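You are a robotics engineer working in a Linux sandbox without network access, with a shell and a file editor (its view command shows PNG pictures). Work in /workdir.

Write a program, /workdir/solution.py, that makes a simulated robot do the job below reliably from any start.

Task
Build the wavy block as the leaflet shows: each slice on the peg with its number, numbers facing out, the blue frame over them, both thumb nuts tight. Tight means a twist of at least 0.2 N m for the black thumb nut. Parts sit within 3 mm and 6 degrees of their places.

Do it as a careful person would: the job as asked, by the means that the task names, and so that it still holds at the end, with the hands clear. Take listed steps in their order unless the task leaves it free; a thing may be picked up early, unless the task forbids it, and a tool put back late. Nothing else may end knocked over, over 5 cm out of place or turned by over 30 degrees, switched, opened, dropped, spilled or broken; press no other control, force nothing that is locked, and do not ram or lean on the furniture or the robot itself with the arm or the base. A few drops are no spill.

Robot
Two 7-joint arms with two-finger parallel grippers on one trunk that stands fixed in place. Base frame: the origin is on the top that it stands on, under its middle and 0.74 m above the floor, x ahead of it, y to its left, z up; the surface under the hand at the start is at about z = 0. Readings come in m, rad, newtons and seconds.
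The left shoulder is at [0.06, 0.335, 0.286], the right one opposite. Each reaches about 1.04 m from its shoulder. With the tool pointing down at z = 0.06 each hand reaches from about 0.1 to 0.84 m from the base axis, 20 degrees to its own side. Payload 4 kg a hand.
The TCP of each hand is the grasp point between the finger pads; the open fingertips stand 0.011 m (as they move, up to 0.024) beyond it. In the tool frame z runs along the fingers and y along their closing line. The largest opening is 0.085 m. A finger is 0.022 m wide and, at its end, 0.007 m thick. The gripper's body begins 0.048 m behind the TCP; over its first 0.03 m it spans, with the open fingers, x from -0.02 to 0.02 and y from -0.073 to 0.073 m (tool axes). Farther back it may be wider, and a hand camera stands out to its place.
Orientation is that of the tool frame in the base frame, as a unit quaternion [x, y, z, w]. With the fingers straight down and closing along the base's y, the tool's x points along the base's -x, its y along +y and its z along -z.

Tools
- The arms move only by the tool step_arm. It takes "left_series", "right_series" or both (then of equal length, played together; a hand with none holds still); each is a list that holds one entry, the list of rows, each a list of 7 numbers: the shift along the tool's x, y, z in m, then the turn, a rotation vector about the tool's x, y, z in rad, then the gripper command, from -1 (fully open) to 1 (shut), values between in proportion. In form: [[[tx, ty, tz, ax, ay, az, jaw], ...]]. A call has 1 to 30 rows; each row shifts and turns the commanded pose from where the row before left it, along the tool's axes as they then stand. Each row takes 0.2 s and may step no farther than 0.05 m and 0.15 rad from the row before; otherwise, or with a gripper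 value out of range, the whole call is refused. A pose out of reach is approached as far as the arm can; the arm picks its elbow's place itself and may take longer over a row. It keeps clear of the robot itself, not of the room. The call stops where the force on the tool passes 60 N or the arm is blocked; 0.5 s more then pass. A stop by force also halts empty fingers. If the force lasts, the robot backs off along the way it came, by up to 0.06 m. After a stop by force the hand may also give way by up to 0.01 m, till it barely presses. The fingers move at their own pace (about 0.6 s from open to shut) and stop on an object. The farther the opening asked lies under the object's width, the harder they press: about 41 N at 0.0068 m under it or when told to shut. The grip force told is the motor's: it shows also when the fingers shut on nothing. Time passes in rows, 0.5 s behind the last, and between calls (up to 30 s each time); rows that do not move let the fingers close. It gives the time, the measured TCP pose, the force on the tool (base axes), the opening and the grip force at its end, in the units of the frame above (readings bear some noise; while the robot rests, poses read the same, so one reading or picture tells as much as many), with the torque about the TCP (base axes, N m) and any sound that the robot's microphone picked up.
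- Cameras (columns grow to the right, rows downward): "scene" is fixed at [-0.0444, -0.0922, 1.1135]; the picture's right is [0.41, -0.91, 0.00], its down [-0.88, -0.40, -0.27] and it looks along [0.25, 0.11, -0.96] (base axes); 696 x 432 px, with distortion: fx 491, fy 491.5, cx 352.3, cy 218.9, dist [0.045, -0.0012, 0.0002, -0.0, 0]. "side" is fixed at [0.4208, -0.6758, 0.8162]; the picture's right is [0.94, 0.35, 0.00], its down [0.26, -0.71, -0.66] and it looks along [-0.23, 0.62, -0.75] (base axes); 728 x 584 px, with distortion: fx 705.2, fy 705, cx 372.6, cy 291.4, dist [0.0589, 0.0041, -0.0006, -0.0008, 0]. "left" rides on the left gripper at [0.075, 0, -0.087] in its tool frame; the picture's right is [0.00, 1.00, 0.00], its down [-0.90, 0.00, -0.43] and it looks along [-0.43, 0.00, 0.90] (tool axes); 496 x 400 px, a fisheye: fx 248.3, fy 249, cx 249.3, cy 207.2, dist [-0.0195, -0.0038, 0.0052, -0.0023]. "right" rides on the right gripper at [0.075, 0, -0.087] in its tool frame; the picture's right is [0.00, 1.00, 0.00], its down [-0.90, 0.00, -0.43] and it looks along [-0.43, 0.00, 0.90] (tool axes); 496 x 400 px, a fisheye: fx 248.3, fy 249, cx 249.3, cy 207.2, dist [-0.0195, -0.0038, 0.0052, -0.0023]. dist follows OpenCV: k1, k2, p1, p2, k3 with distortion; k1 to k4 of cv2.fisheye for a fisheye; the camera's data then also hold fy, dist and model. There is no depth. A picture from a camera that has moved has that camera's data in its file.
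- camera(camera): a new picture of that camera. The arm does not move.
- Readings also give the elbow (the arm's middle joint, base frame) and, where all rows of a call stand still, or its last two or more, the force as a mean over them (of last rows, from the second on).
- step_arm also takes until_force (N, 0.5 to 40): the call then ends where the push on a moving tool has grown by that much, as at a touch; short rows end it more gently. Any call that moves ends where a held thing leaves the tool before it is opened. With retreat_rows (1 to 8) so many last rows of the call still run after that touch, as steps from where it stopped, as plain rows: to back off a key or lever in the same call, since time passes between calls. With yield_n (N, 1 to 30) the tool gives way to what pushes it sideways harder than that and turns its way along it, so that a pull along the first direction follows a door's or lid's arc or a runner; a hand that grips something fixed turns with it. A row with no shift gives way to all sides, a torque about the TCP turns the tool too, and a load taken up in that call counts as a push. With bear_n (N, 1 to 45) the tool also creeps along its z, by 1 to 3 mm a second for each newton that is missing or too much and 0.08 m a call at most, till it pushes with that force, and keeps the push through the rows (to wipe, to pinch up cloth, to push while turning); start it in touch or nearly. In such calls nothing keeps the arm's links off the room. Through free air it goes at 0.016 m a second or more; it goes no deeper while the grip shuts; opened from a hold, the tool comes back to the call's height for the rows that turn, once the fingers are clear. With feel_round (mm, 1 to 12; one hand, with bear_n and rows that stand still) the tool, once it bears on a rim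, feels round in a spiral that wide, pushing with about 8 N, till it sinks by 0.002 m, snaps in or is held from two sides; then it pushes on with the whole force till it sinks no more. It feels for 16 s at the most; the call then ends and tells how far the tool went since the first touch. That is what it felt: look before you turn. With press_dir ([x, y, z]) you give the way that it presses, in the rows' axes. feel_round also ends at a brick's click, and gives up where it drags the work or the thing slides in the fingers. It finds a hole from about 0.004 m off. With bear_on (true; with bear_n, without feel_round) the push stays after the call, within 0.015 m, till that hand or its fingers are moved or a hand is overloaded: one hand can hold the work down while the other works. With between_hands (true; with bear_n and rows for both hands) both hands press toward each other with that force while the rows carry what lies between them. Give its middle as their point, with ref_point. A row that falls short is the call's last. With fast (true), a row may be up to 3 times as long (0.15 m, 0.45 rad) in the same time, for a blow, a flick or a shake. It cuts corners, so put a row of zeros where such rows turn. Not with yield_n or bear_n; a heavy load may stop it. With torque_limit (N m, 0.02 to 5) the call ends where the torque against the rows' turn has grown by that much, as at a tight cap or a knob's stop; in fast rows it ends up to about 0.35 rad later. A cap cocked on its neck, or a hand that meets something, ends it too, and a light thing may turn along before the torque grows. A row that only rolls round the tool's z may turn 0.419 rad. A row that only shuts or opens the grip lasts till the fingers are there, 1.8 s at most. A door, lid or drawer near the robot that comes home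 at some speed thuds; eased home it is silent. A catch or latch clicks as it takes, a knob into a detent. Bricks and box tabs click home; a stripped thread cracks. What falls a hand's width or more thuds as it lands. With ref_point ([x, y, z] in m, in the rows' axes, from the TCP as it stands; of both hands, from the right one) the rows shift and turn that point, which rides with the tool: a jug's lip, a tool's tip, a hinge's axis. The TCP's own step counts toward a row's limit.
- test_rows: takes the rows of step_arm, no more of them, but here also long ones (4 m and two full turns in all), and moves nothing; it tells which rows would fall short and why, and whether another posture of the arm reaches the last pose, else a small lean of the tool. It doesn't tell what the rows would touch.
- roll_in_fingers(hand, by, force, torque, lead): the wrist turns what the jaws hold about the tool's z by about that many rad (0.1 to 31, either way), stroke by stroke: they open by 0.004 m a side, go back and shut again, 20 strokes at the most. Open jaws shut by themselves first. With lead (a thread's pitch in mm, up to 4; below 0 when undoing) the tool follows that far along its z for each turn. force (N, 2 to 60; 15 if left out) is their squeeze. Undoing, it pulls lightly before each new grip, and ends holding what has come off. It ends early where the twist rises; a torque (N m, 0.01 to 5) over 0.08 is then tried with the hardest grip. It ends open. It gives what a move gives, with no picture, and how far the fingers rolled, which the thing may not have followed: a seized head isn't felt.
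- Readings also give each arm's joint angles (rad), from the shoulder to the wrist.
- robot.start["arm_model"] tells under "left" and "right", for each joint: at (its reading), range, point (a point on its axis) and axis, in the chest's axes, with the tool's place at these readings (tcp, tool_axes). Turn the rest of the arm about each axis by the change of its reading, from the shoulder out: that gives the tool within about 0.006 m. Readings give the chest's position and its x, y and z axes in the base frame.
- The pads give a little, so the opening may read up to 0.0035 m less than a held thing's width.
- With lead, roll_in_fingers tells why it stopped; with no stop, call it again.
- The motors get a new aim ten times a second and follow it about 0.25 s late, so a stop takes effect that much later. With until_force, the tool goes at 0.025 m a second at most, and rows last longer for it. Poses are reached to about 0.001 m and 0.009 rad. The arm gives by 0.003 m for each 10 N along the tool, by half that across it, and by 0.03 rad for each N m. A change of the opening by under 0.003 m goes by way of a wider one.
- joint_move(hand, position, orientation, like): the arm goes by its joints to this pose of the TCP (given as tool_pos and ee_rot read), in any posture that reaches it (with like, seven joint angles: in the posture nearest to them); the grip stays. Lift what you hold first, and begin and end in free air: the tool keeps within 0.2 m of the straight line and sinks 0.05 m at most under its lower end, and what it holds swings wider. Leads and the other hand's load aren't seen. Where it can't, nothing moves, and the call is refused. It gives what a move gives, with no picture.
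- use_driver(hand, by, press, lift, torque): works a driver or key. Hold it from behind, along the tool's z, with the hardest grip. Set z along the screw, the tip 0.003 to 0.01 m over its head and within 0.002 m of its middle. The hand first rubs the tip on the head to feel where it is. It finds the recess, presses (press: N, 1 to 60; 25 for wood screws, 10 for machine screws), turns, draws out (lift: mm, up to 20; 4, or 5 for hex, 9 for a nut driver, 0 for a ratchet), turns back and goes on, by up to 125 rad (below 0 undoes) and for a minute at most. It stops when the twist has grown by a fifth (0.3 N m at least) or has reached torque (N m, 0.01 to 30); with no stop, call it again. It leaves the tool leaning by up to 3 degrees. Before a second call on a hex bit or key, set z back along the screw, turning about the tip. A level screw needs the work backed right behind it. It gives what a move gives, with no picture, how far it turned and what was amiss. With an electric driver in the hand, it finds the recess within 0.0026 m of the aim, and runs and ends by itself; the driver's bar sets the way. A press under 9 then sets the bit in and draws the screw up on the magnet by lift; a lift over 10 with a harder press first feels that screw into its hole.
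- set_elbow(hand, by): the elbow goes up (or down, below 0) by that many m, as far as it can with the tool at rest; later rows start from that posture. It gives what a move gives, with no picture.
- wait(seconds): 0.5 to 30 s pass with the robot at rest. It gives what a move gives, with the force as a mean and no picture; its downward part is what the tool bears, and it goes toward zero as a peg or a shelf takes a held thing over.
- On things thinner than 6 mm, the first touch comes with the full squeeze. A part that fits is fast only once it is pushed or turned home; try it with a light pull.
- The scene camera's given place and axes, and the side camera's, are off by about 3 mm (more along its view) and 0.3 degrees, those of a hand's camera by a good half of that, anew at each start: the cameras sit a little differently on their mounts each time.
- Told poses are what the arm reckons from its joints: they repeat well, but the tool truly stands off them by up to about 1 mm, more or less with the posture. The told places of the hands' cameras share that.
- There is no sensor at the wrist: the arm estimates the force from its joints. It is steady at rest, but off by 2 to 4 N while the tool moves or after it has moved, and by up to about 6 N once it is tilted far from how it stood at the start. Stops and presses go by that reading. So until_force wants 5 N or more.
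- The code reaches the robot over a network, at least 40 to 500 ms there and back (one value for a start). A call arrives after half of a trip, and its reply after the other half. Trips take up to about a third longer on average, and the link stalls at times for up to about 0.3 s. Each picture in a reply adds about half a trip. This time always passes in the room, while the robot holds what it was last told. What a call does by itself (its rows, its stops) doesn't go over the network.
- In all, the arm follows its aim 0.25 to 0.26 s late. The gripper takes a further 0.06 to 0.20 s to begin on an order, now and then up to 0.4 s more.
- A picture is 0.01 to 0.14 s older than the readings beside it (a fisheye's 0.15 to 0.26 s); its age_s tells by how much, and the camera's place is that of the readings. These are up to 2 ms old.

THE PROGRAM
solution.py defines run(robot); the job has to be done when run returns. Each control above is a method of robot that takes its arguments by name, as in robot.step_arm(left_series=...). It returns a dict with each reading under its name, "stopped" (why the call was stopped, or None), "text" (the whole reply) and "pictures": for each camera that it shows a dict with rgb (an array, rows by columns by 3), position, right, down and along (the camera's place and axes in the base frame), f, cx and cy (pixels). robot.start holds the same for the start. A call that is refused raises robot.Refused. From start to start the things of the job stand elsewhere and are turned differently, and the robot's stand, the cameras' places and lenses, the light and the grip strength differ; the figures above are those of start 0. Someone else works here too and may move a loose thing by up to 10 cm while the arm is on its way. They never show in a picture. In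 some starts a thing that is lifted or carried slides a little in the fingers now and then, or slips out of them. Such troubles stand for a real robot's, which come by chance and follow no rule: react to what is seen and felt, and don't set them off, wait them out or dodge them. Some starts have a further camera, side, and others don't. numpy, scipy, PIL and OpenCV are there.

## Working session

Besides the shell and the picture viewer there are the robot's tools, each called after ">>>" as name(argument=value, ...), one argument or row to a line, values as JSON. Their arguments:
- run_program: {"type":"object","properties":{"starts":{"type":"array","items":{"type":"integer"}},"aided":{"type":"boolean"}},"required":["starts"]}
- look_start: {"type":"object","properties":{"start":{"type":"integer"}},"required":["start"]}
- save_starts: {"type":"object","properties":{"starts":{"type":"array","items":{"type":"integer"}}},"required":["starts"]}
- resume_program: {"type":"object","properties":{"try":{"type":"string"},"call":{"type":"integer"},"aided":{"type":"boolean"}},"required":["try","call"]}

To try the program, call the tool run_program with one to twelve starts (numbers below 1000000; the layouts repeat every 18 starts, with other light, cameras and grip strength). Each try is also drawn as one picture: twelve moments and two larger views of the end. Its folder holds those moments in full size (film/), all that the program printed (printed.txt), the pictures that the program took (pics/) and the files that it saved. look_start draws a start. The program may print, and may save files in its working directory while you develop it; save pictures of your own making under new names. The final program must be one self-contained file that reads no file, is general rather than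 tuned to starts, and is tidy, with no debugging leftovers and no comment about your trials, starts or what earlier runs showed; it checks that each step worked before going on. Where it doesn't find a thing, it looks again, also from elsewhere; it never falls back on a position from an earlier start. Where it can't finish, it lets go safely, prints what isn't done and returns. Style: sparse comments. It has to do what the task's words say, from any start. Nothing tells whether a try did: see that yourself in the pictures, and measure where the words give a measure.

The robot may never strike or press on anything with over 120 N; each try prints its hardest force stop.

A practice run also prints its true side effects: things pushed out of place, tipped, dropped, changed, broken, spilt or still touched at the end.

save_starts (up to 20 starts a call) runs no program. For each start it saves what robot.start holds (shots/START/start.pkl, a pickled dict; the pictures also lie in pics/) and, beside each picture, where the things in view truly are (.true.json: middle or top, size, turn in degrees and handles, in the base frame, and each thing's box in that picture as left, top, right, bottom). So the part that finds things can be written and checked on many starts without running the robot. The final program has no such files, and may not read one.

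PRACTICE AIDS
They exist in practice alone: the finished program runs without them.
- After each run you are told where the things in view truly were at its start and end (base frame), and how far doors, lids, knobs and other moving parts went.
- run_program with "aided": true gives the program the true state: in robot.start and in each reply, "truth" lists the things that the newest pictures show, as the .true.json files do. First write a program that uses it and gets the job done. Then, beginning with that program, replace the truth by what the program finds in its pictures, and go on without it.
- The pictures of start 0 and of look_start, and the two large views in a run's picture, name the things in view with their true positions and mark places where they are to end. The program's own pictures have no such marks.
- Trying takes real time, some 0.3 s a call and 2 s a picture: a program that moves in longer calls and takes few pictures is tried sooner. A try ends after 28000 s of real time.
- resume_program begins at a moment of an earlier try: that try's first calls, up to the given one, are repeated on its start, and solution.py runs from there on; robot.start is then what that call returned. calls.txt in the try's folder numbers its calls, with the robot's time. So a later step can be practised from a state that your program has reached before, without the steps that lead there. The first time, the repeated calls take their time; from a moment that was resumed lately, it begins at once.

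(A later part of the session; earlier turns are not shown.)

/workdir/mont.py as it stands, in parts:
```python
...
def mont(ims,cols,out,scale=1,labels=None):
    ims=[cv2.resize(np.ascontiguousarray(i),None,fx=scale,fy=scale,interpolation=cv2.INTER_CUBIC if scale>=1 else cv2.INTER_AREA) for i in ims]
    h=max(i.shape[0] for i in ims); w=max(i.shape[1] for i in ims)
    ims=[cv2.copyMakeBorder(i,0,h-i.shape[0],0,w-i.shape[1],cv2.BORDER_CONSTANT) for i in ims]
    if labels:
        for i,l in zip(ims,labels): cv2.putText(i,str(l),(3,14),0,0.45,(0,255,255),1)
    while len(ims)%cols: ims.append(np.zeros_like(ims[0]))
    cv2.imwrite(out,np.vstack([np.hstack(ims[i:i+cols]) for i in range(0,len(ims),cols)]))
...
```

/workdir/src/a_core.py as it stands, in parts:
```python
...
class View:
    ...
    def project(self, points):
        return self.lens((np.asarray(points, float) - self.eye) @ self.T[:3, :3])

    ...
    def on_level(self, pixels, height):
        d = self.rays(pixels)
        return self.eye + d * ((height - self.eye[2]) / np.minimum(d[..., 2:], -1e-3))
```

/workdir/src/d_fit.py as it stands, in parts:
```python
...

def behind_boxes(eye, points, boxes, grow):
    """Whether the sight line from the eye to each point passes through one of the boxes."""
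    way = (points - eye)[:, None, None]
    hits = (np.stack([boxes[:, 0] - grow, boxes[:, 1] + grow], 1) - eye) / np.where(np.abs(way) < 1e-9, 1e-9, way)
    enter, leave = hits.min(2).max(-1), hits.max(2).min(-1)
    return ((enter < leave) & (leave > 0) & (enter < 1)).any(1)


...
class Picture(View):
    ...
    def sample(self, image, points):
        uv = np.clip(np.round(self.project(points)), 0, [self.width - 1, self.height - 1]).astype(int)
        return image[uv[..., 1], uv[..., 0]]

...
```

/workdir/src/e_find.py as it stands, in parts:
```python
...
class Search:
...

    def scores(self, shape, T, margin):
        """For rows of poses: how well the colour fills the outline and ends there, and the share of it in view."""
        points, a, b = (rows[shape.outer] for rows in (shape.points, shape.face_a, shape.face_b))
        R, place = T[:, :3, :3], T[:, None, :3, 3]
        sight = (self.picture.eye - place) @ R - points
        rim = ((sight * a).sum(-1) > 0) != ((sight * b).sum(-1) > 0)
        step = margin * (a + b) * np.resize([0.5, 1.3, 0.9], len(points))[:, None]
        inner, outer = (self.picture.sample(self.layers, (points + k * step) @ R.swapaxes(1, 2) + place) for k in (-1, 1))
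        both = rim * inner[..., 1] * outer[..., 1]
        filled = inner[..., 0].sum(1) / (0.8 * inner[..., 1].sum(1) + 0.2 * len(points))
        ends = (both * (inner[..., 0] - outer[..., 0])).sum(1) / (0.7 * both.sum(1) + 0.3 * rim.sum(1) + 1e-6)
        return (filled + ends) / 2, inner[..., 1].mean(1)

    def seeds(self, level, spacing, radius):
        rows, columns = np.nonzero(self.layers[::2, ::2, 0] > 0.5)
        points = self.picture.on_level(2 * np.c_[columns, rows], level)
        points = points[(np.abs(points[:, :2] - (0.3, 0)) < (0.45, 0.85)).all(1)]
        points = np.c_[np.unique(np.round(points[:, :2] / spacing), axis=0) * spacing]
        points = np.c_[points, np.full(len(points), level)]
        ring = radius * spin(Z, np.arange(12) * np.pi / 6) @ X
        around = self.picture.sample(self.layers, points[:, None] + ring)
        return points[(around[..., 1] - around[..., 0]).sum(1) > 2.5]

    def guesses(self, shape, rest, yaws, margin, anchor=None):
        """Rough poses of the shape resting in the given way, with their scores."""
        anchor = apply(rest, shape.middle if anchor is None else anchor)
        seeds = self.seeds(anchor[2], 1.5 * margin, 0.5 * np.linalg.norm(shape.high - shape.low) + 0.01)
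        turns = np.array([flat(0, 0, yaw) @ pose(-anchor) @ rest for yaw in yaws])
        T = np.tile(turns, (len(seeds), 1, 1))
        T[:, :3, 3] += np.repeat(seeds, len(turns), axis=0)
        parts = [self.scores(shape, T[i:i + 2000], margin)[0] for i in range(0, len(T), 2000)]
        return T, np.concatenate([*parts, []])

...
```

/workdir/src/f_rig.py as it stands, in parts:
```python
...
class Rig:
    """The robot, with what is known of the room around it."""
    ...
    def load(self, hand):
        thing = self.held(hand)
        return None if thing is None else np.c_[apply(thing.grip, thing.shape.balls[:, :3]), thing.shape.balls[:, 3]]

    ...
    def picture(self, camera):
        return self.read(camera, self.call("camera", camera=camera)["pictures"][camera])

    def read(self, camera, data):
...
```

```bash
cd /workdir && python3 - <<'E'
s=open('src/e_find.py').read()
a=s.index('    def scores'); b=s.index('    def seeds')
s=s[:a]+'''    def scores(self, shape, T, margin, alike=True):
        """For rows of poses: how well the colour fills the outline and ends there, and the share of it in view."""
        points, a, b = (rows[shape.outer] for rows in (shape.points, shape.face_a, shape.face_b))
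        step = margin * (a + b) * np.resize([0.5, 1.3, 0.9], len(points))[:, None]
        R, place = T[:, :3, :3], T[:, None, :3, 3]
        eyes = (self.picture.eye - place) @ R
        if alike:
            eyes = eyes.mean(0, keepdims=True)
        rim = (((eyes - points) * a).sum(-1) > 0) != (((eyes - points) * b).sum(-1) > 0)
        if alike:
            rim &= ~behind_boxes(eyes[0, 0], points + 0.2 * step, shape.boxes, 0.0, beyond=True)
        inner, outer = (self.picture.sample(self.layers, (points + k * step) @ R.swapaxes(1, 2) + place) for k in (-1, 1))
        both = rim * inner[..., 1] * outer[..., 1]
        filled = inner[..., 0].sum(1) / (0.8 * inner[..., 1].sum(1) + 0.2 * len(points))
        ends = (both * (inner[..., 0] - outer[..., 0])).sum(1) / (0.7 * both.sum(1) + 0.3 * rim.sum(1) + 1e-6)
        return (filled + ends) / 2, inner[..., 1].mean(1)

'''+s[b:]
s=s.replace('self.scores(shape, T[i:i + 2000], margin)[0]','self.scores(shape, T[i:i + 2000], margin, False)[0]')
open('src/e_find.py','w').write(s)
s=open('src/d_fit.py').read()
s=s.replace('''def behind_boxes(eye, points, boxes, grow):
    """Whether the sight line from the eye to each point passes through one of the boxes."""''','''def behind_boxes(eye, points, boxes, grow, beyond=False):
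    """Whether the sight line from the eye to each point, or on beyond it, passes through one of the boxes."""''')
s=s.replace('(leave > 0) & (enter < 1)).any(1)','(leave > 0) & ((enter < 1) | beyond)).any(1)')
open('src/d_fit.py','w').write(s)
E
cat > t16.py <<'E'
import pickle,numpy as np
rows=pickle.load(open('/workdir/ident.pkl','rb'))
for a,b,c in ((1,1,.5),(0,1,.5),(1,0,.5),(.5,1,.5),(1,1,1)):
    for lo,hi in ((0,1.3),(1.3,1.8),(1.8,2.4),(2.4,5)):
        m=[]
        for tag,n,px,share,o in rows:
            if lo<px*1000<=hi and share>.8:
                tot=a*o[...,0]+b*o[...,1]+c*np.clip(o[...,2]/.3,0,1); t=tot[n-1,0]; tot[n-1,0]=-9; m.append(t-tot.max())
        print((a,b,c),lo,len(m),np.round(np.percentile(m,[0,10,50]),2),(np.array(m)<0).sum(),end=' | ')
    print()
print(np.percentile([o[n-1,0] for _,n,px,share,o in rows if share>.8],[0,5,50],axis=0))
E
python3 t13.py > t13.txt; head -1 t13.txt; tail -n +2 t13.txt | awk '/margin=-/'; python3 t16.py
```

```text
44.219910621643066 207
p012     n=4 px=1.13 share=0.98 true=[0.74 0.63 0.04] rival=6,1 [0.7  0.53 0.15] margin=-0.04
p018     n=6 px=1.46 share=0.62 true=[0.73 0.58 0.  ] rival=2,0 [ 0.85  0.58 -0.  ] margin=-0.13
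p001     n=6 px=1.46 share=0.62 true=[0.85 0.82 0.  ] rival=2,0 [ 0.9   0.81 -0.  ] margin=-0.05
p020     n=6 px=1.47 share=0.75 true=[0.82 0.75 0.  ] rival=4,1 [0.85 0.75 0.  ] margin=-0.03
p003     n=6 px=1.47 share=0.73 true=[0.82 0.79 0.  ] rival=4,1 [0.88 0.81 0.  ] margin=-0.07
p019     n=4 px=1.51 share=0.91 true=[0.88 0.77 0.01] rival=5,1 [0.85 0.8  0.01] margin=-0.01
p021     n=3 px=1.51 share=0.89 true=[0.87 0.83 0.02] rival=7,1 [0.89 0.76 0.06] margin=-0.01
p002     n=3 px=1.51 share=0.86 true=[0.85 0.89 0.03] rival=7,1 [0.89 0.89 0.05] margin=-0.07
p021     n=6 px=1.63 share=0.54 true=[ 0.79  0.71 -0.01] rival=2,1 [0.79 0.74 0.  ] margin=-0.03
1left    n=2 px=1.74 share=0.48 true=[0.78 0.76 0.  ] rival=2,1 [0.78 0.73 0.03] margin=-0.02
4right   n=1 px=1.79 share=1.00 true=[0.7  0.59 0.27] rival=7,0 [0.79 0.57 0.25] margin=-0.04
4left    n=3 px=1.83 share=0.54 true=[0.57 0.73 0.  ] rival=1,1 [0.59 0.74 0.01] margin=-0.04
5right   n=2 px=2.28 share=0.48 true=[0.66 0.72 0.08] rival=5,1 [0.67 0.71 0.1 ] margin=-0.02
3scene   n=2 px=2.46 share=0.59 true=[0.59 0.71 0.  ] rival=8,0 [0.75 0.68 0.19] margin=-0.44
0scene   n=7 px=2.61 share=1.00 true=[0.97 0.86 0.14] rival=1,0 [0.97 0.87 0.14] margin=-0.01
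3scene   n=8 px=2.61 share=1.00 true=[0.86 0.73 0.13] rival=2,0 [0.84 0.8  0.13] margin=-0.04
4right   n=4 px=2.98 share=0.98 true=[0.88 0.83 0.01] rival=6,1 [0.92 0.79 0.02] margin=-0.04
2scene   n=7 px=3.85 share=1.00 true=[0.94 0.79 0.01] rival=3,1 [0.96 0.79 0.01] margin=-0.01
(1, 1, 0.5) 0 10 [-0.04  0.23  0.59] 1 | (1, 1, 0.5) 1.3 50 [-0.07  0.06  0.3 ] 4 | (1, 1, 0.5) 1.8 94 [0.01 0.11 0.26] 0 | (1, 1, 0.5) 2.4 29 [-0.04 -0.01  0.1 ] 4 | 
(0, 1, 0.5) 0 10 [-0.08  0.24  0.59] 1 | (0, 1, 0.5) 1.3 50 [-0.04  0.06  0.27] 2 | (0, 1, 0.5) 1.8 94 [0.01 0.11 0.24] 0 | (0, 1, 0.5) 2.4 29 [-0.06  0.    0.11] 3 | 
(1, 0, 0.5) 0 10 [-0.14  0.08  0.42] 1 | (1, 0, 0.5) 1.3 50 [-0.12 -0.05  0.1 ] 9 | (1, 0, 0.5) 1.8 94 [-0.08  0.02  0.11] 4 | (1, 0, 0.5) 2.4 29 [-0.07 -0.02  0.02] 8 | 
(0.5, 1, 0.5) 0 10 [-0.06  0.23  0.58] 1 | (0.5, 1, 0.5) 1.3 50 [-0.05  0.06  0.27] 2 | (0.5, 1, 0.5) 1.8 94 [0.01 0.11 0.26] 0 | (0.5, 1, 0.5) 2.4 29 [-0.05 -0.01  0.1 ] 5 | 
(1, 1, 1) 0 10 [-0.22  0.31  1.03] 1 | (1, 1, 1) 1.3 50 [-0.1   0.09  0.41] 4 | (1, 1, 1) 1.8 94 [0.02 0.15 0.34] 0 | (1, 1, 1) 2.4 29 [-0.07 -0.01  0.13] 4 | 
[[0.61385759 0.59404165 0.00457431]
 [0.76971105 0.68837121 0.03703313]
 [0.9136989  0.80660176 0.16373822]]
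```

```bash
cd /workdir && cat > t17.py <<'E'
from t13 import *
ims=[]
xs=np.arange(1.3,-1.3,-.007); ys=np.arange(1.4,-1.4,-.007)
G=np.stack(np.meshgrid(xs,ys,indexing='ij'),-1)
for st in range(18):
    rig=Rig(R(st)); ext=[]
    acc=np.zeros((*G.shape[:2],3),np.uint8)
    for cam in ('left','right','side','scene'):
        p=rig.read(cam,rig.state['pictures'][cam])
        m=cv2.erode(np.uint8(p.colours['table']>.5)&p.past_robot&np.uint8(p.colours['dark']<.5),np.ones((5,5))); r,c=np.nonzero(m[::3,::3]); P=p.on_level(np.c_[c,r]*3,0)
        if cam!='side': ext.append(P)
        if cam in('side','scene'):
            Q=np.dstack([G,np.full(G.shape[:2],-.74)]); uv=p.project(Q).astype(np.float32); im=cv2.remap(p.rgb,uv[...,0],uv[...,1],cv2.INTER_LINEAR)[:,:,::-1]
            if cam=='scene': acc=im.copy()
    P=np.concatenate(ext); lo,hi=np.percentile(P[:,:2],[0.05,99.95],axis=0); print(st,lo,hi)
    f=lambda x,y:(int((1.4-y)/.007),int((1.3-x)/.007))
    acc=np.ascontiguousarray(acc); cv2.rectangle(acc,f(*lo),f(*hi),(0,255,255),1)
    for y in(-.335,.335): cv2.circle(acc,f(.06,y),7,(0,0,255),1)
    if st in (0,1,2,7,8,10,12,15): ims.append(acc)
mont(ims,4,'v/a.png',1,(0,1,2,7,8,10,12,15))
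E
python3 t17.py
```

```text
0 [-0.06   -0.5373] [0.7368 0.6437]
1 [-0.0587 -0.7346] [0.7362 0.4543]
2 [-0.0496 -0.5294] [0.7325 0.6487]
3 [-0.0503 -0.5359] [0.7349 0.6572]
4 [-0.0518 -0.5324] [0.7316 0.649 ]
5 [-0.0491 -0.5309] [0.7323 0.6509]
6 [-0.0456 -0.6328] [0.7319 0.5442]
7 [-0.0529 -0.4337] [0.7319 0.7471]
8 [-0.1485 -0.5298] [0.6361 0.6527]
9 [-0.048  -0.5323] [0.7294 0.6511]
10 [-0.0956 -0.6842] [0.6854 0.5005]
11 [-0.0415 -0.635 ] [0.7434 0.5496]
12 [-0.0513 -0.7321] [0.7379 0.4316]
13 [-0.0485 -0.5371] [0.7331 0.6468]
14 [-0.1017 -0.5888] [0.6848 0.5973]
15 [-0.0401 -0.4357] [0.7413 0.7527]
16 [-0.0542 -0.5296] [0.729  0.6401]
17 [-0.0559 -0.6346] [0.734  0.5615]
```

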